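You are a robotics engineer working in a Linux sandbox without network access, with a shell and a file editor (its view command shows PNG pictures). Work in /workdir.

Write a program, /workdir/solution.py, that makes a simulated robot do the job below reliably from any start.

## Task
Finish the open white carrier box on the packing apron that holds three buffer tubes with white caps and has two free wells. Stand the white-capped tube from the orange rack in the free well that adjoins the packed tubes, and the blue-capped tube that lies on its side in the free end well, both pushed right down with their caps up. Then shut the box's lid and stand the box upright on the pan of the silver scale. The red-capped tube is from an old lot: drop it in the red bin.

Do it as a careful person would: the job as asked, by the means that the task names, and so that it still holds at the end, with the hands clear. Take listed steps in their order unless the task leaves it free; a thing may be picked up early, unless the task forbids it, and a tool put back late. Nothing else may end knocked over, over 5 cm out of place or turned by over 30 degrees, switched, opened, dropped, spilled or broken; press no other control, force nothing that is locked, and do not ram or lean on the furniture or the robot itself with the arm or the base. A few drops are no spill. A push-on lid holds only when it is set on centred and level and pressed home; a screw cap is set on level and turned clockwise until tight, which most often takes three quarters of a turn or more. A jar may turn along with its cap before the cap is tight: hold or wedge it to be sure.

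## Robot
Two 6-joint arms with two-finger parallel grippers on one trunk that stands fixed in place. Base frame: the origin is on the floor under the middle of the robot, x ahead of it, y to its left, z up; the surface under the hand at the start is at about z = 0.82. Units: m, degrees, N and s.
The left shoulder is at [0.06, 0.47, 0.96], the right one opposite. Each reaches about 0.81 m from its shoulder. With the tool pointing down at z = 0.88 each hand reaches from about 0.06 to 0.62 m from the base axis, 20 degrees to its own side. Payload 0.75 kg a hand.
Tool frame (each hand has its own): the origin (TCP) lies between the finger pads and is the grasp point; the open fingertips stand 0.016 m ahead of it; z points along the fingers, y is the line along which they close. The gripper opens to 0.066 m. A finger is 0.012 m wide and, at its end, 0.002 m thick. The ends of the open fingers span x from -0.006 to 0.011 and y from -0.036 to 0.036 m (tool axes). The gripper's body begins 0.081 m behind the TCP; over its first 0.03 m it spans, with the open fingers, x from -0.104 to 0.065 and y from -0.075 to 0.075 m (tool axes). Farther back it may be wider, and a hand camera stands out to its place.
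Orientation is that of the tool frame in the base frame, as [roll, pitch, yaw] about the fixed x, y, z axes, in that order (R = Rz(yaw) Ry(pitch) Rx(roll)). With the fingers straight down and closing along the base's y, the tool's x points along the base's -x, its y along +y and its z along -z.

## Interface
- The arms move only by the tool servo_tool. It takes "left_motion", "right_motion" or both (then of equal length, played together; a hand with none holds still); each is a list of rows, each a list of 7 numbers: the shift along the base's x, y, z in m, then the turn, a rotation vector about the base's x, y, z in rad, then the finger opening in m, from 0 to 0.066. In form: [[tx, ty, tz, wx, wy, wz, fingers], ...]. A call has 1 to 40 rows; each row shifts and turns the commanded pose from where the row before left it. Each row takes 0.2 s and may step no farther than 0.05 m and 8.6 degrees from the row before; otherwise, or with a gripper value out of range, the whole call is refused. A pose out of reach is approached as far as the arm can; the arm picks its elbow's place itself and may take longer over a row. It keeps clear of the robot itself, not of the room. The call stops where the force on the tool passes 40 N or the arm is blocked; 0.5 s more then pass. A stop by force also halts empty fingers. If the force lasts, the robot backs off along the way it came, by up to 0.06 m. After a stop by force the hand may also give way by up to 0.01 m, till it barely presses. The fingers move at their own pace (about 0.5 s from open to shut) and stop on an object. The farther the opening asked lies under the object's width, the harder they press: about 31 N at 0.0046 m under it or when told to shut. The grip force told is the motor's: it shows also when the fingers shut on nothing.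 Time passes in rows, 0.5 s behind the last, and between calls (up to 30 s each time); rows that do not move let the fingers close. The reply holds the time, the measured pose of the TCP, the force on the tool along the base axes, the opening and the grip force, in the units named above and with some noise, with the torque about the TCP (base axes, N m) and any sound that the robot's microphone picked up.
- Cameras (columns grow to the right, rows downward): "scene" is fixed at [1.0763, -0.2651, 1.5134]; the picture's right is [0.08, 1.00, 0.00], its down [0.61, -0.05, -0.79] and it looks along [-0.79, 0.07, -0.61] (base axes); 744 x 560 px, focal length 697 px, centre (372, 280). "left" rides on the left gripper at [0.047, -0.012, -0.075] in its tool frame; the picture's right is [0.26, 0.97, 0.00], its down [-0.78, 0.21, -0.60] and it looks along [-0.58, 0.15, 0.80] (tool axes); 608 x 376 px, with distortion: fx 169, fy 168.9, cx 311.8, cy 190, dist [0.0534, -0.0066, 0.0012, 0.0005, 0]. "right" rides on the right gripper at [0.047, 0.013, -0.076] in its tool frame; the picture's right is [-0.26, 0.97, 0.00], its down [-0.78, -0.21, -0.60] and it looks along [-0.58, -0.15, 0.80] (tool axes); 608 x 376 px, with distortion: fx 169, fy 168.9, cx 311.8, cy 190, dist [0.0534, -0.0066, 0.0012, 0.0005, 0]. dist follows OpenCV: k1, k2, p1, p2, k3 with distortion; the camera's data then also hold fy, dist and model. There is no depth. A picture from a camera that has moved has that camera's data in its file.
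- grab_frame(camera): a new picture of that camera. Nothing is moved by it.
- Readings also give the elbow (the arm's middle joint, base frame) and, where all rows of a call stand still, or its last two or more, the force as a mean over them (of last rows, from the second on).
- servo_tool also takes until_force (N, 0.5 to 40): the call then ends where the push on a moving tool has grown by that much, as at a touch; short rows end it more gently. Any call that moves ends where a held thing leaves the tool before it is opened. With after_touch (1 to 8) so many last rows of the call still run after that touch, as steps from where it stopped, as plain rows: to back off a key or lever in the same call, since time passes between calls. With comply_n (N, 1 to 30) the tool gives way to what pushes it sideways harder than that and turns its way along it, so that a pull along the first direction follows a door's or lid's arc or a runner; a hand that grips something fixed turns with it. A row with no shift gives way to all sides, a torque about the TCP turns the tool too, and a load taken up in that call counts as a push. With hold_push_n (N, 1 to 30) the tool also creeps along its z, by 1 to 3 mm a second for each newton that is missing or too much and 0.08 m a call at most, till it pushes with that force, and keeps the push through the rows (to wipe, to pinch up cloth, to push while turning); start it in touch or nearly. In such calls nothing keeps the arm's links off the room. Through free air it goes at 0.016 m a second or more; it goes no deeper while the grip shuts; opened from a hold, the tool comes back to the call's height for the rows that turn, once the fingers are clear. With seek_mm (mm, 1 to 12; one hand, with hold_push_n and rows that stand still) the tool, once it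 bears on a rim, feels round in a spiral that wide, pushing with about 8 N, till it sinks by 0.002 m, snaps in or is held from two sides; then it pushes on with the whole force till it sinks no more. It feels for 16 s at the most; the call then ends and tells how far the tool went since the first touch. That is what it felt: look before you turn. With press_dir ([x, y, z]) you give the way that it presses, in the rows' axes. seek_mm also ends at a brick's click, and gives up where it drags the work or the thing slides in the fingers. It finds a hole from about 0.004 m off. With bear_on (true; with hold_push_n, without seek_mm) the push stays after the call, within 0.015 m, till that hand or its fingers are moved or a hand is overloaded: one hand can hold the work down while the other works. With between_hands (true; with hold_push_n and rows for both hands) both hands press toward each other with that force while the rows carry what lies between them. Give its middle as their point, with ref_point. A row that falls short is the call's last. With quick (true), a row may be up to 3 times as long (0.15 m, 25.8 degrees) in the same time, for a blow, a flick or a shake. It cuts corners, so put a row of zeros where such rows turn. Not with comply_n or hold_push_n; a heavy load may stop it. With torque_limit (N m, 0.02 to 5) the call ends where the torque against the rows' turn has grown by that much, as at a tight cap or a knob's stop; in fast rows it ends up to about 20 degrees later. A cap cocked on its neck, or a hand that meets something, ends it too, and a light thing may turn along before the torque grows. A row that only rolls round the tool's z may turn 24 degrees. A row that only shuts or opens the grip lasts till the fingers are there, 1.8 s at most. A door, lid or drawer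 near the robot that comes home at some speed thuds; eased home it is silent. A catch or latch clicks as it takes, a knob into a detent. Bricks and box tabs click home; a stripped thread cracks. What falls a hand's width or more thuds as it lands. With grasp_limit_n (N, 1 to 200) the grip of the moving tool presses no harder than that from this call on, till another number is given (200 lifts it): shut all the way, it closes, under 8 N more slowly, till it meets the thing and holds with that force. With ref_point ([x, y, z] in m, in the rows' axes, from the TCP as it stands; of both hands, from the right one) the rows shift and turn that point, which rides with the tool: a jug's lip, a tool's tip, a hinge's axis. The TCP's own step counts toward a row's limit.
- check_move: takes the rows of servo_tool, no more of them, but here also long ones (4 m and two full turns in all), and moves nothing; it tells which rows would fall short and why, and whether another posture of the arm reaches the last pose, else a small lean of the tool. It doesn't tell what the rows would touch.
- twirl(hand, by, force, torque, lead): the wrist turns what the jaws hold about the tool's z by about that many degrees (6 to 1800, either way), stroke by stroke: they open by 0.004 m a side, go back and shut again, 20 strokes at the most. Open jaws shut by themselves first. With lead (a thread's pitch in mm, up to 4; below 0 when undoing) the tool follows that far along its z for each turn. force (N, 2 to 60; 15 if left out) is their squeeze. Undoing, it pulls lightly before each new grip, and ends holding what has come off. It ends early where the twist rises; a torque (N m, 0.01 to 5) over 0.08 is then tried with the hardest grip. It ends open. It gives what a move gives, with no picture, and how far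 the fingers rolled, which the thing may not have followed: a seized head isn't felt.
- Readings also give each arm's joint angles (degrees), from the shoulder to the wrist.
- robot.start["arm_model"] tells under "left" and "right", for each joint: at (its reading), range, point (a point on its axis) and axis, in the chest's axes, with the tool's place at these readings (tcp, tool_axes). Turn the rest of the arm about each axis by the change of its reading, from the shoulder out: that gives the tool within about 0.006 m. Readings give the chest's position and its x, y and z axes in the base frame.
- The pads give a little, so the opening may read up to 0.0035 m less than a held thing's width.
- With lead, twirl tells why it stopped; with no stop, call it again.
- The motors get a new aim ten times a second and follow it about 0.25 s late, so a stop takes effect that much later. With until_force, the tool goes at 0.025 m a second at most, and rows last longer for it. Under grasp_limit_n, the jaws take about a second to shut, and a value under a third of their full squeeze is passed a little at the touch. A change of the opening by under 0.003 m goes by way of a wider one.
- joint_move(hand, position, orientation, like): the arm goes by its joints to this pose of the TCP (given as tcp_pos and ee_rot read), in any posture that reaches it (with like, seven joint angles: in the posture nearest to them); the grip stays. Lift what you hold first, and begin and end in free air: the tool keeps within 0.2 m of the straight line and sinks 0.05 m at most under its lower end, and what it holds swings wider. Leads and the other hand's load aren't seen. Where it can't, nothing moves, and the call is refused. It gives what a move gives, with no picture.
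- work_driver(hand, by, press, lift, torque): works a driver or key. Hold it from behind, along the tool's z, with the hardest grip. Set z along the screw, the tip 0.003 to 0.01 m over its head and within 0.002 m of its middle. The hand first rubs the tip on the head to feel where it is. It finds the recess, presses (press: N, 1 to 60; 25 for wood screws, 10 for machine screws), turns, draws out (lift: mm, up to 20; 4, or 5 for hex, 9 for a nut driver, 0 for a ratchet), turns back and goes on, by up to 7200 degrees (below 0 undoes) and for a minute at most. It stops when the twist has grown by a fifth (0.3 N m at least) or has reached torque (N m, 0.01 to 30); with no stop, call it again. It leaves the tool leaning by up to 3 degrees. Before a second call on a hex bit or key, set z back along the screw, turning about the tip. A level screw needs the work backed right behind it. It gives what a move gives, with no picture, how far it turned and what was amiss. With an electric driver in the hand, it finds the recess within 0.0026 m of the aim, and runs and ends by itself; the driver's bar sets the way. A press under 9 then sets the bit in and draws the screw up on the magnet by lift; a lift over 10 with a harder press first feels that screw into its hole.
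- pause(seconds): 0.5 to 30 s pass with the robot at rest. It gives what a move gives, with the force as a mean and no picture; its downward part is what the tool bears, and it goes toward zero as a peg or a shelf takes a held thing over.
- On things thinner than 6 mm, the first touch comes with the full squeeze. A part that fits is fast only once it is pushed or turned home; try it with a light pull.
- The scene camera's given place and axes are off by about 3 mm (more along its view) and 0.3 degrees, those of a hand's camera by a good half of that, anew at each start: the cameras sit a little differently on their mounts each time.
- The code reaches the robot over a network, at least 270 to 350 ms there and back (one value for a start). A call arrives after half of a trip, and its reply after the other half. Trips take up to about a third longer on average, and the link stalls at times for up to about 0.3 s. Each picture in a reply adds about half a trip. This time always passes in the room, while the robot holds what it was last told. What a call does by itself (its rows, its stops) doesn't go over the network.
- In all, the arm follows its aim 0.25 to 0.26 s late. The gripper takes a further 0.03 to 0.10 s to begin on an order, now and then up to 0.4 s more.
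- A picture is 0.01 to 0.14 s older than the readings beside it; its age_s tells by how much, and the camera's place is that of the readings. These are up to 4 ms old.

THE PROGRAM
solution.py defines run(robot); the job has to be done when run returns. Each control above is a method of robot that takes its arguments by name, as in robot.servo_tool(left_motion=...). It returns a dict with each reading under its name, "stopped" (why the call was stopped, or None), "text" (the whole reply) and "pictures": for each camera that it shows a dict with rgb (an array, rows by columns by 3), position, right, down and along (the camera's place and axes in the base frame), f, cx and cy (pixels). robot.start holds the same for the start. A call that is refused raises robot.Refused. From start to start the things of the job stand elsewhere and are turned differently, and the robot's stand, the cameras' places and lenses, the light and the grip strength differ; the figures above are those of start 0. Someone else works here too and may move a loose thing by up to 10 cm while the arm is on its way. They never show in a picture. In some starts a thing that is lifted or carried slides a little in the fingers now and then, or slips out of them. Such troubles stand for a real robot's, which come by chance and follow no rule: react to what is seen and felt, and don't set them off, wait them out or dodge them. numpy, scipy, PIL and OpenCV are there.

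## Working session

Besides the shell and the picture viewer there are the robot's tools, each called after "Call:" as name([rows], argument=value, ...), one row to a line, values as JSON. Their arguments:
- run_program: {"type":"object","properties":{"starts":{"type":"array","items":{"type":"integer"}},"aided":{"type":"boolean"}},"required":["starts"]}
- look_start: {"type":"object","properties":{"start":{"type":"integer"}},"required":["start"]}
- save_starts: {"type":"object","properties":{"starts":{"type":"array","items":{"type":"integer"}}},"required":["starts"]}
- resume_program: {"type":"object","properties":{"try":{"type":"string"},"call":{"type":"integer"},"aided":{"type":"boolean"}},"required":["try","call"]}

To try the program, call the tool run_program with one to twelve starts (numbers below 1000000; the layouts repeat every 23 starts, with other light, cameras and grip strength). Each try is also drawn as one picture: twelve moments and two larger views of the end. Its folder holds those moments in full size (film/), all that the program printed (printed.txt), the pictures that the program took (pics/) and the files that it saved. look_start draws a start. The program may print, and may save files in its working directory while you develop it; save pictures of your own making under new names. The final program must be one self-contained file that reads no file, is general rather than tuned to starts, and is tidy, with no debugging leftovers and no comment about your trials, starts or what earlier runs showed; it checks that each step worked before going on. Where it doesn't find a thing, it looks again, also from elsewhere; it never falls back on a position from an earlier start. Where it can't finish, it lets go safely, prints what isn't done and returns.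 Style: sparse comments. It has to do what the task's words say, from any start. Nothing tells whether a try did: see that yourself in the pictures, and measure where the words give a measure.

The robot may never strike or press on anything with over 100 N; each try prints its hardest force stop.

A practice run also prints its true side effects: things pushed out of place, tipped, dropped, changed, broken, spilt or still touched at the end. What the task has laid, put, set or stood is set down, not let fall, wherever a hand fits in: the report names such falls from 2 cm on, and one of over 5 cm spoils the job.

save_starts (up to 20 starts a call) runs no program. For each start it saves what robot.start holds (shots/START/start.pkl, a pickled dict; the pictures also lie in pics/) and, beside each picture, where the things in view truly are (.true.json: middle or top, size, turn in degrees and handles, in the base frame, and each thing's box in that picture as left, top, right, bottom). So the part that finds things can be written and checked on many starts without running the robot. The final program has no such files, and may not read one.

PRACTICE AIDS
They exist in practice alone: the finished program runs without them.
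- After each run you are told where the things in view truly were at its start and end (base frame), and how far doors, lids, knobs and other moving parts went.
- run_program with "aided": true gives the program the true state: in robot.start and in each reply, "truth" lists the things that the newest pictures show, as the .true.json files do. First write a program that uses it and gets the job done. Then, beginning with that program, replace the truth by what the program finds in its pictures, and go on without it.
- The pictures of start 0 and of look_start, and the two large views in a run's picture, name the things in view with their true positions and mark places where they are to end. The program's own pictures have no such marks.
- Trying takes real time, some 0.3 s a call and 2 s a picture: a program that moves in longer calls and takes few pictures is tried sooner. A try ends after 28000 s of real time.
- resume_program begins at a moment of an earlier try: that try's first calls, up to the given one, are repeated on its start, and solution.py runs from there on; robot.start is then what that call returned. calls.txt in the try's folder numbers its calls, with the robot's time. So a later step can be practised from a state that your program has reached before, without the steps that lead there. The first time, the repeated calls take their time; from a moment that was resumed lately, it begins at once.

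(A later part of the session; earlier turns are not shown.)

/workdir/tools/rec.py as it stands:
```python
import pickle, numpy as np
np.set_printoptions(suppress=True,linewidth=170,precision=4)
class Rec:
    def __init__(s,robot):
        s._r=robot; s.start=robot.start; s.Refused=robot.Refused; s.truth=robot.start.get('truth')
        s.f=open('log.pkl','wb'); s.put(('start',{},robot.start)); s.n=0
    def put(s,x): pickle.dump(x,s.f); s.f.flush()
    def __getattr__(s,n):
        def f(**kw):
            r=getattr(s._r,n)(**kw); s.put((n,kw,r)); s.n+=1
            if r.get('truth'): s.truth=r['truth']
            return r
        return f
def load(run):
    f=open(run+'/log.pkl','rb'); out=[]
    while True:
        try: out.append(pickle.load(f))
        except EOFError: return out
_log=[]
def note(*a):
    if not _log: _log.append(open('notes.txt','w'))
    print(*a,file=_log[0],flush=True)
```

Call:
run_program(starts=[121,122,123,124,125,126,127,128,129,130,131,250])

```text
start 121: the program ran to its end; ended at 512 s after 173 calls; force stops 0; side effects: none; picture: runs/040_start121/film.png
truly, at the start (base frame, m): packed small tube middle [0.636, -0.062, 0.846], turned -90.0 degrees; fourth well of the carrier box in dial pocket 3 top [0.4, 0.115, 0.822], turned -90.0 degrees; loose small tube middle [0.433, -0.023, 0.826], turned 0.0 degrees; last well of the carrier box in dial pocket 3 top [0.4, 0.1, 0.822], turned -90.0 degrees; box lid middle [0.417, 0.13, 0.883], turned to 120.0 degrees (shut 0.0, open 115.0); carrier box middle [0.4, 0.13, 0.845], turned -90.0 degrees; check scale pan top [0.368, -0.13, 0.838], turned -90.0 degrees; red-capped old-lot tube middle [0.53, -0.281, 0.83], turned -101.0 degrees; reject bin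 middle [0.301, -0.421, 0.855], turned 95.0 degrees; check scale tare button middle [0.292, -0.175, 0.839], slid to -0.0 (shut 0.0, open 0.002); check scale middle [0.35, -0.13, 0.829], turned -90.0 degrees; packed small tube middle [0.4, 0.13, 0.845], turned -16.0 degrees; packed small tube middle [0.4, 0.145, 0.845], turned -53.0 degrees; packed small tube middle [0.4, 0.16, 0.845], turned -90.0 degrees; steel tray middle [0.535, -0.285, 0.828], turned -95.0 degrees; box lid middle [0.567, 0.05, 0.889], turned to 120.0 degrees (shut 0.0, open 115.0)
truly, at the end (base frame, m): fourth well of the carrier box in dial pocket 3 top [0.372, -0.146, 0.84], turned -80.0 degrees; last well of the carrier box in dial pocket 3 top [0.374, -0.16, 0.84], turned -80.0 degrees; box lid middle [0.367, -0.131, 0.889], turned to -0.0 degrees (shut 0.0, open 115.0); carrier box middle [0.369, -0.131, 0.863], turned -80.0 degrees; check scale pan top [0.368, -0.13, 0.838], turned -90.0 degrees; red-capped old-lot tube middle [0.291, -0.39, 0.83], turned 98.0 degrees; reject bin middle [0.301, -0.421, 0.855], turned 95.0 degrees; print button middle [0.513, -0.515, 0.9], slid to -0.0 (shut 0.0, open 0.004); check scale tare button middle [0.292, -0.175, 0.839], slid to -0.0 (shut 0.0, open 0.002); printer lid middle [0.591, -0.485, 0.902], turned to -0.0 degrees (shut 0.0, open 105.0); label printer middle [0.551, -0.485, 0.857], turned -90.0 degrees
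truly, parts that move: box lid turns from 0 (shut) to 115 (open) degrees: 120 at the start, 120 to 120 on the way, 120 at the end; check scale tare button slides from 0 (shut) to 2 (open) mm: -0 at the start, -0 to -0 on the way, -0 at the end; box lid turns from 0 (shut) to 115 (open) degrees: 120 at the start, 120 to 120 on the way, 120 at the end; print button slides from 0 (shut) to 4 (open) mm: -0 at the start, -0 to -0 on the way, -0 at the end; check button slides from 0 (shut) to 4 (open) mm: -0 at the start, -0 to -0 on the way, -0 at the end; top drawer slides from 0 (shut) to 340 (open) mm: 0 at the start, 0 to 0 on the way, 0 at the end; box lid turns from 0 (shut) to 115 (open) degrees: 120 at the start, -0 to 120.1 on the way, -0 at the end; reset button slides from 0 (shut) to 4 (open) mm: -0 at the start, -0 to -0 on the way, -0 at the end

start 122: the program ran to its end; ended at 545 s after 186 calls; force stops 0; side effects: none; picture: runs/040_start122/film.png
truly, at the start (base frame, m): packed small tube middle [0.636, -0.062, 0.846], turned -90.0 degrees; fourth well of the carrier box in dial pocket 3 top [0.4, 0.115, 0.822], turned -90.0 degrees; loose small tube middle [0.433, -0.023, 0.826], turned 0.0 degrees; last well of the carrier box in dial pocket 3 top [0.4, 0.1, 0.822], turned -90.0 degrees; box lid middle [0.417, 0.13, 0.883], turned to 120.0 degrees (shut 0.0, open 115.0); carrier box middle [0.4, 0.13, 0.845], turned -90.0 degrees; check scale pan top [0.368, -0.13, 0.838], turned -90.0 degrees; red-capped old-lot tube middle [0.53, -0.281, 0.83], turned -101.0 degrees; reject bin middle [0.273, -0.382, 0.855], turned 59.0 degrees; packed small tube middle [0.4, 0.13, 0.845], turned -16.0 degrees; packed small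 tube middle [0.4, 0.145, 0.845], turned -53.0 degrees; packed small tube middle [0.4, 0.16, 0.845], turned -90.0 degrees; shipping carton left flap middle [0.462, -0.919, 0.904], turned to 7.0 degrees (shut -90.0, open 60.0); shipping carton front flap middle [0.414, -0.997, 0.909], turned to 6.0 degrees (shut -90.0, open 60.0); print button middle [0.513, -0.515, 0.9], slid to -0.0 (shut 0.0, open 0.004); check scale middle [0.35, -0.13, 0.829], turned -90.0 degrees
truly, at the end (base frame, m): fourth well of the carrier box in dial pocket 3 top [0.374, -0.149, 0.84], turned -80.0 degrees; last well of the carrier box in dial pocket 3 top [0.377, -0.163, 0.84], turned -80.0 degrees; box lid middle [0.369, -0.134, 0.889], turned to -0.0 degrees (shut 0.0, open 115.0); carrier box middle [0.371, -0.134, 0.863], turned -80.0 degrees; check scale pan top [0.368, -0.13, 0.838], turned -90.0 degrees; red-capped old-lot tube middle [0.272, -0.352, 0.83], turned 66.0 degrees; reject bin middle [0.273, -0.382, 0.855], turned 59.0 degrees; print button middle [0.513, -0.515, 0.9], slid to -0.0 (shut 0.0, open 0.004); check scale tare button middle [0.292, -0.175, 0.839], slid to -0.0 (shut 0.0, open 0.002); printer lid middle [0.591, -0.485, 0.902], turned to -0.0 degrees (shut 0.0, open 105.0); label printer middle [0.551, -0.485, 0.857], turned -90.0 degrees
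truly, parts that move: box lid turns from 0 (shut) to 115 (open) degrees: 120 at the start, -0 to 120.1 on the way, -0 at the end; shipping carton left flap turns from -90 (shut) to 60 (open) degrees: 7 at the start, 7 to 7 on the way, 7 at the end; shipping carton front flap turns from -90 (shut) to 60 (open) degrees: 6 at the start, 6 to 6 on the way, 6 at the end; print button slides from 0 (shut) to 4 (open) mm: -0 at the start, -0 to -0 on the way, -0 at the end; shipping carton back flap turns from -90 (shut) to 60 (open) degrees: 4 at the start, 4 to 4 on the way, 4 at the end; check scale tare button slides from 0 (shut) to 2 (open) mm: -0 at the start, -0 to -0 on the way, -0 at the end; printer lid turns from 0 (shut) to 105 (open) degrees: -0 at the start, -0 to -0 on the way, -0 at the end; index button slides from 0 (shut) to 4 (open) mm: -0 at the start, -0 to -0 on the way, -0 at the end

start 123: the program ran to its end; ended at 515 s after 180 calls; force stops 0; side effects: none; picture: runs/040_start123/film.png
truly, at the start (base frame, m): packed small tube middle [0.636, -0.112, 0.846], turned -90.0 degrees; fourth well of the carrier box in dial pocket 3 top [0.4, 0.065, 0.822], turned -90.0 degrees; loose small tube middle [0.433, -0.073, 0.826], turned 0.0 degrees; last well of the carrier box in dial pocket 3 top [0.4, 0.05, 0.822], turned -90.0 degrees; box lid middle [0.417, 0.08, 0.883], turned to 120.0 degrees (shut 0.0, open 115.0); carrier box middle [0.4, 0.08, 0.845], turned -90.0 degrees; check scale pan top [0.368, -0.18, 0.838], turned -90.0 degrees; red-capped old-lot tube middle [0.53, -0.331, 0.83], turned -101.0 degrees; reject bin middle [0.283, -0.355, 0.855], turned -67.0 degrees; check scale tare button middle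 [0.292, -0.225, 0.839], slid to -0.0 (shut 0.0, open 0.002); check scale middle [0.35, -0.18, 0.829], turned -90.0 degrees; packed small tube middle [0.4, 0.08, 0.845], turned -16.0 degrees; packed small tube middle [0.4, 0.095, 0.845], turned -53.0 degrees; packed small tube middle [0.4, 0.11, 0.845], turned -90.0 degrees; steel tray middle [0.535, -0.335, 0.828], turned -95.0 degrees; box lid middle [0.567, 0.0, 0.889], turned to 120.0 degrees (shut 0.0, open 115.0)
truly, at the end (base frame, m): fourth well of the carrier box in dial pocket 3 top [0.369, -0.165, 0.84], turned 89.0 degrees; last well of the carrier box in dial pocket 3 top [0.37, -0.15, 0.84], turned 89.0 degrees; box lid middle [0.371, -0.18, 0.889], turned to -0.0 degrees (shut 0.0, open 115.0); carrier box middle [0.369, -0.18, 0.863], turned 89.0 degrees; check scale pan top [0.368, -0.18, 0.838], turned -90.0 degrees; red-capped old-lot tube middle [0.277, -0.36, 0.83], turned 107.0 degrees; reject bin middle [0.283, -0.355, 0.855], turned -67.0 degrees; print button middle [0.513, -0.565, 0.9], slid to -0.0 (shut 0.0, open 0.004); check scale tare button middle [0.292, -0.225, 0.839], slid to -0.0 (shut 0.0, open 0.002); printer lid middle [0.591, -0.535, 0.902], turned to -0.0 degrees (shut 0.0, open 105.0); label printer middle [0.551, -0.535, 0.857], turned -90.0 degrees; check scale middle [0.35, -0.18, 0.829], turned -90.0 degrees
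truly, parts that move: box lid turns from 0 (shut) to 115 (open) degrees: 120 at the start, 120 to 120 on the way, 120 at the end; check scale tare button slides from 0 (shut) to 2 (open) mm: -0 at the start, -0 to -0 on the way, -0 at the end; box lid turns from 0 (shut) to 115 (open) degrees: 120 at the start, 120 to 120 on the way, 120 at the end; print button slides from 0 (shut) to 4 (open) mm: -0 at the start, -0 to -0 on the way, -0 at the end; top drawer slides from 0 (shut) to 340 (open) mm: 0 at the start, 0 to 0 on the way, 0 at the end; check button slides from 0 (shut) to 4 (open) mm: -0 at the start, -0 to -0 on the way, -0 at the end; box lid turns from 0 (shut) to 115 (open) degrees: 120 at the start, -0 to 120.1 on the way, -0 at the end; emergency stop button slides from 0 (shut) to 7 (open) mm: 0 at the start, 0 to 0 on the way, 0 at the end

start 124: the program ran to its end; ended at 516 s after 184 calls; force stops 0; side effects: none; picture: runs/040_start124/film.png
truly, at the start (base frame, m): packed small tube middle [0.636, -0.062, 0.846], turned -90.0 degrees; fourth well of the carrier box in dial pocket 3 top [0.4, 0.115, 0.822], turned -90.0 degrees; loose small tube middle [0.433, -0.023, 0.826], turned 0.0 degrees; last well of the carrier box in dial pocket 3 top [0.4, 0.1, 0.822], turned -90.0 degrees; box lid middle [0.417, 0.13, 0.883], turned to 120.0 degrees (shut 0.0, open 115.0); carrier box middle [0.4, 0.13, 0.845], turned -90.0 degrees; check scale pan top [0.368, -0.13, 0.838], turned -90.0 degrees; red-capped old-lot tube middle [0.53, -0.281, 0.83], turned -101.0 degrees; reject bin middle [0.316, -0.396, 0.855], turned -27.0 degrees; check scale tare button middle [0.292, -0.175, 0.839], slid to -0.0 (shut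 0.0, open 0.002); check scale middle [0.35, -0.13, 0.829], turned -90.0 degrees; packed small tube middle [0.4, 0.13, 0.845], turned -16.0 degrees; packed small tube middle [0.4, 0.145, 0.845], turned -53.0 degrees; packed small tube middle [0.4, 0.16, 0.845], turned -90.0 degrees; box lid middle [0.567, 0.05, 0.889], turned to 120.0 degrees (shut 0.0, open 115.0); carrier box middle [0.55, 0.05, 0.851], turned -90.0 degrees
truly, at the end (base frame, m): fourth well of the carrier box in dial pocket 3 top [0.372, -0.147, 0.84], turned -80.0 degrees; last well of the carrier box in dial pocket 3 top [0.374, -0.162, 0.84], turned -80.0 degrees; box lid middle [0.367, -0.132, 0.889], turned to -0.0 degrees (shut 0.0, open 115.0); carrier box middle [0.369, -0.132, 0.863], turned -80.0 degrees; check scale pan top [0.368, -0.13, 0.838], turned -90.0 degrees; red-capped old-lot tube middle [0.305, -0.408, 0.83], turned -24.0 degrees; reject bin middle [0.316, -0.396, 0.855], turned -27.0 degrees; print button middle [0.513, -0.515, 0.9], slid to -0.0 (shut 0.0, open 0.004); check scale tare button middle [0.292, -0.175, 0.839], slid to -0.0 (shut 0.0, open 0.002); printer lid middle [0.591, -0.485, 0.902], turned to -0.0 degrees (shut 0.0, open 105.0); label printer middle [0.551, -0.485, 0.857], turned -90.0 degrees
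truly, parts that move: box lid turns from 0 (shut) to 115 (open) degrees: 120 at the start, 120 to 120.1 on the way, 120.1 at the end; check scale tare button slides from 0 (shut) to 2 (open) mm: -0 at the start, -0 to -0 on the way, -0 at the end; box lid turns from 0 (shut) to 115 (open) degrees: 120 at the start, 120 to 120 on the way, 120 at the end; index button slides from 0 (shut) to 4 (open) mm: -0 at the start, -0 to -0 on the way, -0 at the end; box lid turns from 0 (shut) to 115 (open) degrees: 120 at the start, -0 to 120.1 on the way, -0 at the end; print button slides from 0 (shut) to 4 (open) mm: -0 at the start, -0 to -0 on the way, -0 at the end; check button slides from 0 (shut) to 4 (open) mm: -0 at the start, -0 to -0 on the way, -0 at the end; reset button slides from 0 (shut) to 4 (open) mm: -0 at the start, -0 to -0 on the way, -0 at the end

start 125: the program ran to its end; ended at 513 s after 181 calls; force stops 0; side effects: none; picture: runs/040_start125/film.png
truly, at the start (base frame, m): packed small tube middle [0.636, -0.062, 0.846], turned -90.0 degrees; fourth well of the carrier box in dial pocket 3 top [0.4, 0.115, 0.822], turned -90.0 degrees; loose small tube middle [0.433, -0.023, 0.826], turned 0.0 degrees; last well of the carrier box in dial pocket 3 top [0.4, 0.1, 0.822], turned -90.0 degrees; box lid middle [0.417, 0.13, 0.883], turned to 120.0 degrees (shut 0.0, open 115.0); carrier box middle [0.4, 0.13, 0.845], turned -90.0 degrees; check scale pan top [0.368, -0.13, 0.838], turned -90.0 degrees; red-capped old-lot tube middle [0.53, -0.281, 0.83], turned -101.0 degrees; reject bin middle [0.309, -0.387, 0.855], turned 147.0 degrees; check scale tare button middle [0.292, -0.175, 0.839], slid to -0.0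 (shut 0.0, open 0.002); packed small tube middle [0.4, 0.13, 0.845], turned -16.0 degrees; packed small tube middle [0.4, 0.145, 0.845], turned -53.0 degrees; packed small tube middle [0.4, 0.16, 0.845], turned -90.0 degrees; check scale middle [0.35, -0.13, 0.829], turned -90.0 degrees; box lid middle [0.567, 0.05, 0.889], turned to 120.0 degrees (shut 0.0, open 115.0); steel tray middle [0.535, -0.285, 0.828], turned -95.0 degrees
truly, at the end (base frame, m): fourth well of the carrier box in dial pocket 3 top [0.368, -0.148, 0.84], turned -80.0 degrees; last well of the carrier box in dial pocket 3 top [0.371, -0.163, 0.84], turned -80.0 degrees; box lid middle [0.364, -0.134, 0.889], turned to -0.0 degrees (shut 0.0, open 115.0); carrier box middle [0.366, -0.133, 0.863], turned -80.0 degrees; check scale pan top [0.368, -0.13, 0.838], turned -90.0 degrees; red-capped old-lot tube middle [0.302, -0.394, 0.83], turned -31.0 degrees; reject bin middle [0.309, -0.387, 0.855], turned 147.0 degrees; print button middle [0.513, -0.515, 0.9], slid to -0.0 (shut 0.0, open 0.004); check scale tare button middle [0.292, -0.175, 0.839], slid to -0.0 (shut 0.0, open 0.002); printer lid middle [0.591, -0.485, 0.902], turned to -0.0 degrees (shut 0.0, open 105.0); label printer middle [0.551, -0.485, 0.857], turned -90.0 degrees
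truly, parts that move: box lid turns from 0 (shut) to 115 (open) degrees: 120 at the start, 120 to 120 on the way, 120 at the end; check scale tare button slides from 0 (shut) to 2 (open) mm: -0 at the start, -0 to -0 on the way, -0 at the end; box lid turns from 0 (shut) to 115 (open) degrees: 120 at the start, 120 to 120 on the way, 120 at the end; print button slides from 0 (shut) to 4 (open) mm: -0 at the start, -0 to -0 on the way, -0 at the end; top drawer slides from 0 (shut) to 340 (open) mm: 0 at the start, 0 to 0 on the way, 0 at the end; box lid turns from 0 (shut) to 115 (open) degrees: 120 at the start, -0 to 120.1 on the way, -0 at the end; check button slides from 0 (shut) to 4 (open) mm: -0 at the start, -0 to -0 on the way, -0 at the end; emergency stop button slides from 0 (shut) to 7 (open) mm: 0 at the start, 0 to 0 on the way, 0 at the end

start 126: the program ran to its end; ended at 544 s after 188 calls; force stops 0; side effects: none; picture: runs/040_start126/film.png
truly, at the start (base frame, m): packed small tube middle [0.636, -0.062, 0.846], turned -90.0 degrees; fourth well of the carrier box in dial pocket 3 top [0.4, 0.115, 0.822], turned -90.0 degrees; loose small tube middle [0.433, -0.023, 0.826], turned 0.0 degrees; last well of the carrier box in dial pocket 3 top [0.4, 0.1, 0.822], turned -90.0 degrees; box lid middle [0.417, 0.13, 0.883], turned to 120.0 degrees (shut 0.0, open 115.0); carrier box middle [0.4, 0.13, 0.845], turned -90.0 degrees; check scale pan top [0.368, -0.13, 0.838], turned -90.0 degrees; red-capped old-lot tube middle [0.53, -0.281, 0.83], turned -101.0 degrees; reject bin middle [0.363, -0.379, 0.855], turned -75.0 degrees; shipping carton left flap middle [0.462, -0.919, 0.904], turned to 7.0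 degrees (shut -90.0, open 60.0); packed small tube middle [0.4, 0.145, 0.845], turned -53.0 degrees; packed small tube middle [0.4, 0.13, 0.845], turned -16.0 degrees; packed small tube middle [0.4, 0.16, 0.845], turned -90.0 degrees; print button middle [0.513, -0.515, 0.9], slid to -0.0 (shut 0.0, open 0.004); label printer plug middle [0.602, -0.678, 0.872], turned -90.0 degrees; label printer cord middle [0.545, -0.623, 0.831]
truly, at the end (base frame, m): fourth well of the carrier box in dial pocket 3 top [0.37, -0.149, 0.84], turned -81.0 degrees; last well of the carrier box in dial pocket 3 top [0.372, -0.163, 0.84], turned -81.0 degrees; box lid middle [0.365, -0.134, 0.889], turned to -0.0 degrees (shut 0.0, open 115.0); carrier box middle [0.367, -0.134, 0.863], turned -81.0 degrees; check scale pan top [0.368, -0.13, 0.838], turned -90.0 degrees; red-capped old-lot tube middle [0.366, -0.379, 0.83], turned 98.0 degrees; reject bin middle [0.363, -0.379, 0.855], turned -75.0 degrees; print button middle [0.513, -0.515, 0.9], slid to -0.0 (shut 0.0, open 0.004); check button middle [0.546, 0.448, 0.895], slid to -0.0 (shut 0.0, open 0.004); index button middle [0.546, 0.513, 0.895], slid to -0.0 (shut 0.0, open 0.004); reset button middle [0.546, 0.577, 0.895], slid to -0.0 (shut 0.0, open 0.004); emergency stop button middle [0.55, 0.641, 0.916], slid to 0.0 (shut 0.0, open 0.007); check scale tare button middle [0.292, -0.175, 0.839], slid to -0.0 (shut 0.0, open 0.002); printer lid middle [0.591, -0.485, 0.902], turned to -0.0 degrees (shut 0.0, open 105.0); label printer middle [0.551, -0.485, 0.857], turned -90.0 degrees
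truly, parts that move: box lid turns from 0 (shut) to 115 (open) degrees: 120 at the start, -0 to 120.1 on the way, -0 at the end; shipping carton left flap turns from -90 (shut) to 60 (open) degrees: 7 at the start, 7 to 7 on the way, 7 at the end; print button slides from 0 (shut) to 4 (open) mm: -0 at the start, -0 to -0 on the way, -0 at the end; box lid turns from 0 (shut) to 115 (open) degrees: 120 at the start, 120 to 120.1 on the way, 120.1 at the end; box lid turns from 0 (shut) to 115 (open) degrees: 120 at the start, 120 to 120 on the way, 120 at the end; check scale tare button slides from 0 (shut) to 2 (open) mm: -0 at the start, -0 to -0 on the way, -0 at the end; check button slides from 0 (shut) to 4 (open) mm: -0 at the start, -0 to -0 on the way, -0 at the end; top drawer slides from 0 (shut) to 340 (open) mm: 0 at the start, 0 to 0 on the way, 0 at the end

start 127: the program ran to its end; ended at 533 s after 186 calls; force stops 0; side effects: none; picture: runs/040_start127/film.png
truly, at the start (base frame, m): packed small tube middle [0.636, -0.062, 0.846], turned -90.0 degrees; fourth well of the carrier box in dial pocket 3 top [0.4, 0.115, 0.822], turned -90.0 degrees; loose small tube middle [0.433, -0.023, 0.826], turned 0.0 degrees; last well of the carrier box in dial pocket 3 top [0.4, 0.1, 0.822], turned -90.0 degrees; box lid middle [0.417, 0.13, 0.883], turned to 120.0 degrees (shut 0.0, open 115.0); carrier box middle [0.4, 0.13, 0.845], turned -90.0 degrees; check scale pan top [0.368, -0.13, 0.838], turned -90.0 degrees; red-capped old-lot tube middle [0.53, -0.281, 0.83], turned -101.0 degrees; reject bin middle [0.33, -0.304, 0.855], turned 10.0 degrees; packed small tube middle [0.4, 0.16, 0.845], turned -90.0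 degrees; packed small tube middle [0.4, 0.145, 0.845], turned -53.0 degrees; packed small tube middle [0.4, 0.13, 0.845], turned -16.0 degrees; check scale tare button middle [0.292, -0.175, 0.839], slid to -0.0 (shut 0.0, open 0.002); check scale middle [0.35, -0.13, 0.829], turned -90.0 degrees; box lid middle [0.567, 0.05, 0.889], turned to 120.0 degrees (shut 0.0, open 115.0); carrier box middle [0.55, 0.05, 0.851], turned -90.0 degrees
truly, at the end (base frame, m): fourth well of the carrier box in dial pocket 3 top [0.371, -0.146, 0.84], turned -79.0 degrees; last well of the carrier box in dial pocket 3 top [0.373, -0.161, 0.84], turned -79.0 degrees; box lid middle [0.366, -0.132, 0.889], turned to -0.0 degrees (shut 0.0, open 115.0); carrier box middle [0.368, -0.131, 0.863], turned -79.0 degrees; check scale pan top [0.368, -0.13, 0.838], turned -90.0 degrees; red-capped old-lot tube middle [0.322, -0.299, 0.83], turned -66.0 degrees; reject bin middle [0.33, -0.304, 0.855], turned 10.0 degrees; print button middle [0.513, -0.515, 0.9], slid to -0.0 (shut 0.0, open 0.004); check scale tare button middle [0.292, -0.175, 0.839], slid to -0.0 (shut 0.0, open 0.002); printer lid middle [0.591, -0.485, 0.902], turned to -0.0 degrees (shut 0.0, open 105.0); label printer middle [0.551, -0.485, 0.857], turned -90.0 degrees
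truly, parts that move: box lid turns from 0 (shut) to 115 (open) degrees: 120 at the start, 120 to 120 on the way, 120 at the end; check scale tare button slides from 0 (shut) to 2 (open) mm: -0 at the start, -0 to -0 on the way, -0 at the end; box lid turns from 0 (shut) to 115 (open) degrees: 120 at the start, 120 to 120 on the way, 120 at the end; box lid turns from 0 (shut) to 115 (open) degrees: 120 at the start, -0 to 120.1 on the way, -0 at the end; print button slides from 0 (shut) to 4 (open) mm: -0 at the start, -0 to -0 on the way, -0 at the end; index button slides from 0 (shut) to 4 (open) mm: -0 at the start, -0 to -0 on the way, -0 at the end; check button slides from 0 (shut) to 4 (open) mm: -0 at the start, -0 to -0 on the way, -0 at the end; reset button slides from 0 (shut) to 4 (open) mm: -0 at the start, -0 to -0 on the way, -0 at the end

start 128: the program ran to its end; ended at 485 s after 167 calls; force stops 0; side effects: none; picture: runs/040_start128/film.png
truly, at the start (base frame, m): packed small tube middle [0.636, -0.112, 0.846], turned -90.0 degrees; fourth well of the carrier box in dial pocket 3 top [0.4, 0.065, 0.822], turned -90.0 degrees; loose small tube middle [0.433, -0.073, 0.826], turned 0.0 degrees; last well of the carrier box in dial pocket 3 top [0.4, 0.05, 0.822], turned -90.0 degrees; box lid middle [0.417, 0.08, 0.883], turned to 120.0 degrees (shut 0.0, open 115.0); carrier box middle [0.4, 0.08, 0.845], turned -90.0 degrees; check scale pan top [0.368, -0.18, 0.838], turned -90.0 degrees; red-capped old-lot tube middle [0.53, -0.331, 0.83], turned -101.0 degrees; reject bin middle [0.299, -0.353, 0.855], turned -76.0 degrees; packed small tube middle [0.4, 0.095, 0.845], turned -53.0 degrees; packed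 small tube middle [0.4, 0.08, 0.845], turned -16.0 degrees; packed small tube middle [0.4, 0.11, 0.845], turned -90.0 degrees; check scale tare button middle [0.292, -0.225, 0.839], slid to -0.0 (shut 0.0, open 0.002); check scale middle [0.35, -0.18, 0.829], turned -90.0 degrees; box lid middle [0.567, 0.0, 0.889], turned to 120.0 degrees (shut 0.0, open 115.0); carrier box middle [0.55, 0.0, 0.851], turned -90.0 degrees
truly, at the end (base frame, m): fourth well of the carrier box in dial pocket 3 top [0.369, -0.165, 0.84], turned 90.0 degrees; last well of the carrier box in dial pocket 3 top [0.369, -0.15, 0.84], turned 90.0 degrees; box lid middle [0.371, -0.18, 0.889], turned to -0.0 degrees (shut 0.0, open 115.0); carrier box middle [0.369, -0.18, 0.863], turned 90.0 degrees; check scale pan top [0.368, -0.18, 0.838], turned -90.0 degrees; red-capped old-lot tube middle [0.297, -0.389, 0.83], turned 100.0 degrees; reject bin middle [0.299, -0.353, 0.855], turned -76.0 degrees; print button middle [0.513, -0.565, 0.9], slid to -0.0 (shut 0.0, open 0.004); check scale tare button middle [0.292, -0.225, 0.839], slid to -0.0 (shut 0.0, open 0.002); reset button middle [0.546, 0.527, 0.895], slid to -0.0 (shut 0.0, open 0.004); emergency stop button middle [0.55, 0.591, 0.916], slid to 0.0 (shut 0.0, open 0.007); label printer middle [0.551, -0.535, 0.857], turned -90.0 degrees; printer lid middle [0.591, -0.535, 0.902], turned to -0.0 degrees (shut 0.0, open 105.0); check scale middle [0.35, -0.18, 0.829], turned -90.0 degrees
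truly, parts that move: box lid turns from 0 (shut) to 115 (open) degrees: 120 at the start, 120 to 120 on the way, 120 at the end; check scale tare button slides from 0 (shut) to 2 (open) mm: -0 at the start, -0 to -0 on the way, -0 at the end; box lid turns from 0 (shut) to 115 (open) degrees: 120 at the start, 120 to 120 on the way, 120 at the end; print button slides from 0 (shut) to 4 (open) mm: -0 at the start, -0 to -0 on the way, -0 at the end; box lid turns from 0 (shut) to 115 (open) degrees: 120 at the start, -0 to 120.1 on the way, -0 at the end; reset button slides from 0 (shut) to 4 (open) mm: -0 at the start, -0 to -0 on the way, -0 at the end; emergency stop button slides from 0 (shut) to 7 (open) mm: 0 at the start, 0 to 0 on the way, 0 at the end; printer lid turns from 0 (shut) to 105 (open) degrees: -0 at the start, -0 to -0 on the way, -0 at the end

start 129: the program ran to its end; ended at 536 s after 187 calls; force stops 0; side effects: none; picture: runs/040_start129/film.png
truly, at the start (base frame, m): packed small tube middle [0.636, -0.162, 0.846], turned -90.0 degrees; fourth well of the carrier box in dial pocket 3 top [0.4, 0.015, 0.822], turned -90.0 degrees; loose small tube middle [0.433, -0.123, 0.826], turned 0.0 degrees; last well of the carrier box in dial pocket 3 top [0.4, 0.0, 0.822], turned -90.0 degrees; box lid middle [0.417, 0.03, 0.883], turned to 120.0 degrees (shut 0.0, open 115.0); carrier box middle [0.4, 0.03, 0.845], turned -90.0 degrees; check scale pan top [0.368, -0.23, 0.838], turned -90.0 degrees; red-capped old-lot tube middle [0.53, -0.381, 0.83], turned -101.0 degrees; reject bin middle [0.288, -0.538, 0.855], turned 138.0 degrees; packed small tube middle [0.4, 0.03, 0.845], turned -16.0 degrees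; packed small tube middle [0.4, 0.045, 0.845], turned -53.0 degrees; packed small tube middle [0.4, 0.06, 0.845], turned -90.0 degrees; check scale tare button middle [0.292, -0.275, 0.839], slid to -0.0 (shut 0.0, open 0.002); check scale middle [0.35, -0.23, 0.829], turned -90.0 degrees; box lid middle [0.567, -0.05, 0.889], turned to 120.0 degrees (shut 0.0, open 115.0); carrier box middle [0.55, -0.05, 0.851], turned -90.0 degrees
truly, at the end (base frame, m): fourth well of the carrier box in dial pocket 3 top [0.368, -0.245, 0.84], turned -90.0 degrees; last well of the carrier box in dial pocket 3 top [0.368, -0.26, 0.84], turned -90.0 degrees; box lid middle [0.366, -0.23, 0.889], turned to -0.0 degrees (shut 0.0, open 115.0); carrier box middle [0.368, -0.23, 0.863], turned -90.0 degrees; check scale pan top [0.368, -0.23, 0.838], turned -90.0 degrees; red-capped old-lot tube middle [0.251, -0.526, 0.83], turned 145.0 degrees; reject bin middle [0.288, -0.538, 0.855], turned 138.0 degrees; check scale tare button middle [0.292, -0.275, 0.839], slid to -0.0 (shut 0.0, open 0.002); print button middle [0.513, -0.615, 0.9], slid to -0.0 (shut 0.0, open 0.004); emergency stop button middle [0.55, 0.541, 0.916], slid to 0.0 (shut 0.0, open 0.007); check scale middle [0.35, -0.23, 0.829], turned -90.0 degrees; printer lid middle [0.591, -0.585, 0.902], turned to -0.0 degrees (shut 0.0, open 105.0); label printer middle [0.551, -0.585, 0.857], turned -90.0 degrees; steel tray middle [0.535, -0.385, 0.828], turned -95.0 degrees
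truly, parts that move: box lid turns from 0 (shut) to 115 (open) degrees: 120 at the start, 120 to 120.1 on the way, 120.1 at the end; check scale tare button slides from 0 (shut) to 2 (open) mm: -0 at the start, -0 to -0 on the way, -0 at the end; box lid turns from 0 (shut) to 115 (open) degrees: 120 at the start, 120 to 120 on the way, 120 at the end; box lid turns from 0 (shut) to 115 (open) degrees: 120 at the start, -0 to 120 on the way, -0 at the end; print button slides from 0 (shut) to 4 (open) mm: -0 at the start, -0 to -0 on the way, -0 at the end; emergency stop button slides from 0 (shut) to 7 (open) mm: 0 at the start, 0 to 0 on the way, 0 at the end; check button slides from 0 (shut) to 4 (open) mm: -0 at the start, -0 to -0 on the way, -0 at the end; printer lid turns from 0 (shut) to 105 (open) degrees: -0 at the start, -0 to -0 on the way, -0 at the end

start 130: the program ran to its end; ended at 501 s after 170 calls; force stops 0; side effects: none; picture: runs/040_start130/film.png
truly, at the start (base frame, m): packed small tube middle [0.636, -0.062, 0.846], turned -90.0 degrees; fourth well of the carrier box in dial pocket 3 top [0.4, 0.115, 0.822], turned -90.0 degrees; loose small tube middle [0.433, -0.023, 0.826], turned 0.0 degrees; last well of the carrier box in dial pocket 3 top [0.4, 0.1, 0.822], turned -90.0 degrees; box lid middle [0.417, 0.13, 0.883], turned to 120.0 degrees (shut 0.0, open 115.0); carrier box middle [0.4, 0.13, 0.845], turned -90.0 degrees; check scale pan top [0.368, -0.13, 0.838], turned -90.0 degrees; red-capped old-lot tube middle [0.53, -0.281, 0.83], turned -101.0 degrees; reject bin middle [0.336, -0.335, 0.855], turned -154.0 degrees; check scale tare button middle [0.292, -0.175, 0.839], slid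 to -0.0 (shut 0.0, open 0.002); check scale middle [0.35, -0.13, 0.829], turned -90.0 degrees; packed small tube middle [0.4, 0.13, 0.845], turned -16.0 degrees; packed small tube middle [0.4, 0.145, 0.845], turned -53.0 degrees; packed small tube middle [0.4, 0.16, 0.845], turned -90.0 degrees; box lid middle [0.567, 0.05, 0.889], turned to 120.0 degrees (shut 0.0, open 115.0); carrier box middle [0.55, 0.05, 0.851], turned -90.0 degrees
truly, at the end (base frame, m): fourth well of the carrier box in dial pocket 3 top [0.369, -0.145, 0.84], turned -81.0 degrees; last well of the carrier box in dial pocket 3 top [0.372, -0.16, 0.84], turned -81.0 degrees; box lid middle [0.365, -0.131, 0.889], turned to -0.0 degrees (shut 0.0, open 115.0); carrier box middle [0.367, -0.13, 0.863], turned -81.0 degrees; check scale pan top [0.368, -0.13, 0.838], turned -90.0 degrees; red-capped old-lot tube middle [0.329, -0.34, 0.83], turned -153.0 degrees; reject bin middle [0.336, -0.335, 0.855], turned -155.0 degrees; print button middle [0.513, -0.515, 0.9], slid to -0.0 (shut 0.0, open 0.004); check scale tare button middle [0.292, -0.175, 0.839], slid to -0.0 (shut 0.0, open 0.002); printer lid middle [0.591, -0.485, 0.902], turned to -0.0 degrees (shut 0.0, open 105.0); label printer middle [0.551, -0.485, 0.857], turned -90.0 degrees
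truly, parts that move: box lid turns from 0 (shut) to 115 (open) degrees: 120 at the start, 120 to 120 on the way, 120 at the end; check scale tare button slides from 0 (shut) to 2 (open) mm: -0 at the start, -0 to -0 on the way, -0 at the end; box lid turns from 0 (shut) to 115 (open) degrees: 120 at the start, 120 to 120 on the way, 120 at the end; print button slides from 0 (shut) to 4 (open) mm: -0 at the start, -0 to -0 on the way, -0 at the end; top drawer slides from 0 (shut) to 340 (open) mm: 0 at the start, 0 to 0 on the way, 0 at the end; box lid turns from 0 (shut) to 115 (open) degrees: 120 at the start, -0 to 120.1 on the way, -0 at the end; reset button slides from 0 (shut) to 4 (open) mm: -0 at the start, -0 to -0 on the way, -0 at the end; printer lid turns from 0 (shut) to 105 (open) degrees: -0 at the start, -0 to -0 on the way, -0 at the end

start 131: the program ran to its end; ended at 498 s after 174 calls; force stops 0; side effects: none; picture: runs/040_start131/film.png
truly, at the start (base frame, m): packed small tube middle [0.636, -0.062, 0.846], turned -90.0 degrees; fourth well of the carrier box in dial pocket 3 top [0.4, 0.115, 0.822], turned -90.0 degrees; loose small tube middle [0.433, -0.023, 0.826], turned 0.0 degrees; last well of the carrier box in dial pocket 3 top [0.4, 0.1, 0.822], turned -90.0 degrees; box lid middle [0.417, 0.13, 0.883], turned to 120.0 degrees (shut 0.0, open 115.0); carrier box middle [0.4, 0.13, 0.845], turned -90.0 degrees; check scale pan top [0.368, -0.13, 0.838], turned -90.0 degrees; red-capped old-lot tube middle [0.53, -0.281, 0.83], turned -101.0 degrees; reject bin middle [0.336, -0.302, 0.855], turned -151.0 degrees; packed small tube middle [0.4, 0.13, 0.845], turned -16.0 degrees; packed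 small tube middle [0.4, 0.145, 0.845], turned -53.0 degrees; packed small tube middle [0.4, 0.16, 0.845], turned -90.0 degrees; shipping carton left flap middle [0.462, -0.919, 0.904], turned to 7.0 degrees (shut -90.0, open 60.0); print button middle [0.513, -0.515, 0.9], slid to -0.0 (shut 0.0, open 0.004); shipping carton front flap middle [0.415, -0.997, 0.909], turned to 6.0 degrees (shut -90.0, open 60.0); check scale middle [0.35, -0.13, 0.829], turned -90.0 degrees
truly, at the end (base frame, m): fourth well of the carrier box in dial pocket 3 top [0.371, -0.147, 0.84], turned -80.0 degrees; last well of the carrier box in dial pocket 3 top [0.373, -0.162, 0.84], turned -80.0 degrees; box lid middle [0.366, -0.133, 0.889], turned to -0.0 degrees (shut 0.0, open 115.0); carrier box middle [0.368, -0.132, 0.863], turned -80.0 degrees; check scale pan top [0.368, -0.13, 0.838], turned -90.0 degrees; red-capped old-lot tube middle [0.335, -0.307, 0.83], turned -150.0 degrees; reject bin middle [0.336, -0.302, 0.855], turned -151.0 degrees; print button middle [0.513, -0.515, 0.9], slid to -0.0 (shut 0.0, open 0.004); check scale tare button middle [0.292, -0.175, 0.839], slid to -0.0 (shut 0.0, open 0.002); printer lid middle [0.591, -0.485, 0.902], turned to -0.0 degrees (shut 0.0, open 105.0); label printer middle [0.551, -0.485, 0.857], turned -90.0 degrees
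truly, parts that move: box lid turns from 0 (shut) to 115 (open) degrees: 120 at the start, -0 to 120.1 on the way, -0 at the end; shipping carton left flap turns from -90 (shut) to 60 (open) degrees: 7 at the start, 7 to 7 on the way, 7 at the end; print button slides from 0 (shut) to 4 (open) mm: -0 at the start, -0 to -0 on the way, -0 at the end; shipping carton front flap turns from -90 (shut) to 60 (open) degrees: 6 at the start, 6 to 6 on the way, 6 at the end; box lid turns from 0 (shut) to 115 (open) degrees: 120 at the start, 120 to 120 on the way, 120 at the end; box lid turns from 0 (shut) to 115 (open) degrees: 120 at the start, 120 to 120 on the way, 120 at the end; check scale tare button slides from 0 (shut) to 2 (open) mm: -0 at the start, -0 to -0 on the way, -0 at the end; top drawer slides from 0 (shut) to 340 (open) mm: 0 at the start, 0 to 0 on the way, 0 at the end

start 250: the program ran to its end; ended at 300 s after 102 calls; force stops 0; side effects: none; picture: runs/040_start250/film.png
truly, at the start (base frame, m): packed small tube middle [0.636, 0.138, 0.846], turned -90.0 degrees; fourth well of the carrier box in dial pocket 3 top [0.4, 0.315, 0.822], turned -90.0 degrees; loose small tube middle [0.433, 0.177, 0.826], turned 0.0 degrees; last well of the carrier box in dial pocket 3 top [0.4, 0.3, 0.822], turned -90.0 degrees; box lid middle [0.417, 0.33, 0.883], turned to 120.0 degrees (shut 0.0, open 115.0); carrier box middle [0.4, 0.33, 0.845], turned -90.0 degrees; check scale pan top [0.368, 0.07, 0.838], turned -90.0 degrees; red-capped old-lot tube middle [0.53, -0.081, 0.83], turned -101.0 degrees; reject bin middle [0.303, -0.179, 0.855], turned 35.0 degrees; print button middle [0.513, -0.315, 0.9], slid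 to -0.0 (shut 0.0, open 0.004); label printer plug middle [0.602, -0.477, 0.872], turned -90.0 degrees; label printer cord middle [0.546, -0.422, 0.831]; packed small tube middle [0.4, 0.36, 0.845], turned -90.0 degrees; packed small tube middle [0.4, 0.345, 0.845], turned -53.0 degrees; packed small tube middle [0.4, 0.33, 0.845], turned -16.0 degrees; shipping carton left flap middle [0.462, -0.719, 0.904], turned to 7.0 degrees (shut -90.0, open 60.0)
truly, at the end (base frame, m): packed small tube middle [0.4, 0.314, 0.845], turned -77.0 degrees; fourth well of the carrier box in dial pocket 3 top [0.399, 0.314, 0.822], turned -92.0 degrees; loose small tube middle [0.444, 0.127, 0.826], turned 16.0 degrees; last well of the carrier box in dial pocket 3 top [0.398, 0.299, 0.822], turned -92.0 degrees; box lid middle [0.416, 0.328, 0.883], turned to 120.1 degrees (shut 0.0, open 115.0); carrier box middle [0.399, 0.329, 0.845], turned -92.0 degrees; check scale pan top [0.368, 0.07, 0.838], turned -90.0 degrees; red-capped old-lot tube middle [0.285, -0.154, 0.83], turned 32.0 degrees; reject bin middle [0.303, -0.179, 0.855], turned 35.0 degrees; packed small tube middle [0.4, 0.344, 0.845], turned -55.0 degrees; packed small tube middle [0.399, 0.329, 0.845], turned -18.0 degrees; shipping carton left flap middle [0.462, -0.719, 0.904], turned to 7.0 degrees (shut -90.0, open 60.0); print button middle [0.513, -0.315, 0.9], slid to -0.0 (shut 0.0, open 0.004); shipping carton front flap middle [0.415, -0.797, 0.909], turned to 6.0 degrees (shut -90.0, open 60.0); label printer cord middle [0.546, -0.422, 0.831]; label printer plug middle [0.602, -0.477, 0.872], turned -90.0 degrees
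truly, parts that move: box lid turns from 0 (shut) to 115 (open) degrees: 120 at the start, 120 to 120.1 on the way, 120.1 at the end; print button slides from 0 (shut) to 4 (open) mm: -0 at the start, -0 to -0 on the way, -0 at the end; shipping carton left flap turns from -90 (shut) to 60 (open) degrees: 7 at the start, 7 to 7 on the way, 7 at the end; box lid turns from 0 (shut) to 115 (open) degrees: 120 at the start, 120 to 120 on the way, 120 at the end; box lid turns from 0 (shut) to 115 (open) degrees: 120 at the start, 120 to 120 on the way, 120 at the end; check button slides from 0 (shut) to 4 (open) mm: -0 at the start, -0 to -0 on the way, -0 at the end; check scale tare button slides from 0 (shut) to 2 (open) mm: -0 at the start, -0 to -0 on the way, -0 at the end; top drawer slides from 0 (shut) to 340 (open) mm: 0 at the start, 0 to 0 on the way, 0 at the end
Not done (the left arm does not reach): stand the blue-capped tube in its well, shut the lid, stand the box on the scale.
```

```bash
cd /workdir && ls runs/040_start250 && cat runs/040_start250/printed.txt && cut -c1-200 runs/040_start250/calls.txt | tail -62; cat tools/replay.py
```

```text
calls.txt
film
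film.png
pics
printed.txt
solution.py
Not done (the left arm does not reach): stand the blue-capped tube in its well, shut the lid, stand the box on the scale.
41 144.1 s grab_frame
42 144.7 s grab_frame
43 148.8 s servo_tool
44 150.8 s servo_tool
45 153.6 s servo_tool
46 153.9 s grab_frame
47 154.5 s grab_frame
48 158.9 s servo_tool
49 161.3 s servo_tool
50 161.6 s grab_frame
51 162.1 s grab_frame
52 167.1 s servo_tool
53 167.4 s grab_frame
54 167.9 s grab_frame
55 171.7 s servo_tool
56 171.9 s grab_frame
57 172.5 s grab_frame
58 176.1 s servo_tool
59 177.9 s servo_tool
60 179.7 s servo_tool
61 181.5 s servo_tool
62 183.3 s servo_tool
63 183.6 s grab_frame
64 184.2 s grab_frame
65 188.4 s servo_tool
66 190.0 s servo_tool
67 192.4 s servo_tool
68 192.7 s grab_frame
69 193.3 s grab_frame
70 197.7 s servo_tool
71 199.2 s servo_tool
72 201.9 s servo_tool
73 209.8 s servo_tool
74 213.2 s servo_tool
75 213.5 s grab_frame
76 218.0 s servo_tool
77 218.3 s grab_frame
78 227.8 s servo_tool
79 228.1 s grab_frame
80 247.7 s servo_tool
81 248.0 s grab_frame
82 257.9 s servo_tool
83 258.2 s grab_frame
84 264.2 s servo_tool
85 264.5 s grab_frame
86 267.7 s servo_tool
87 267.9 s grab_frame
88 270.6 s servo_tool
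89 270.9 s grab_frame
90 273.2 s servo_tool
91 275.0 s servo_tool
92 276.6 s servo_tool
93 279.0 s servo_tool
94 279.3 s grab_frame
95 284.6 s servo_tool
96 284.9 s grab_frame
97 285.5 s grab_frame
98 289.9 s servo_tool
99 291.3 s servo_tool
100 294.3 s servo_tool
101 294.6 s grab_frame
102 300.2 s servo_tool
"""python tools/replay.py RUN lo hi : replays a run's log through the current solution.py and prints the joint servoing."""
import sys,os,tempfile; sys.path.insert(0,'/workdir/tools')
from rec import load
import numpy as np
run=os.path.abspath(sys.argv[1]); lo,hi=int(sys.argv[2]),int(sys.argv[3]); L=load(run)
src=open(sys.argv[4] if len(sys.argv)>4 else '/workdir/solution.py').read()
os.chdir(tempfile.mkdtemp()); G={}; exec(compile(src,'s','exec'),G)
class End(BaseException): pass
class R:
    start=L[0][2]; Refused=Exception; n=0
    def __getattr__(s,name):
        def f(**kw):
            R.n+=1
            if R.n>hi: raise End
            assert L[R.n][0]==name,(R.n,name,L[R.n][0]); return L[R.n][2]
        return f
old=G['Arm'].follow; D=np.degrees; np.set_printoptions(precision=2,suppress=True,linewidth=200)
def follow(self,path,opening=None,free=True,**o):
    q0=self.q.copy(); st=self.play.state.copy(); J=self.chain.jacobian(path[-1]); rest=self.play.lead(J,0)
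    r=old(self,path,opening,free,**o)
    if R.n>=lo: print(R.n,self.side[0],len(path),'want',D(path[-1]-q0)[:4],'err',D(self.q-path[-1])[:4],'play',D(st[:4]),'rest',D(rest[:4]),'dz %.1f'%(J[2]@(self.q-path[-1])*1e3))
    return r
G['Arm'].follow=follow
G['TRACE']=G['HUNT']=lambda *a:None
try: G['run'](R())
except End: pass
```

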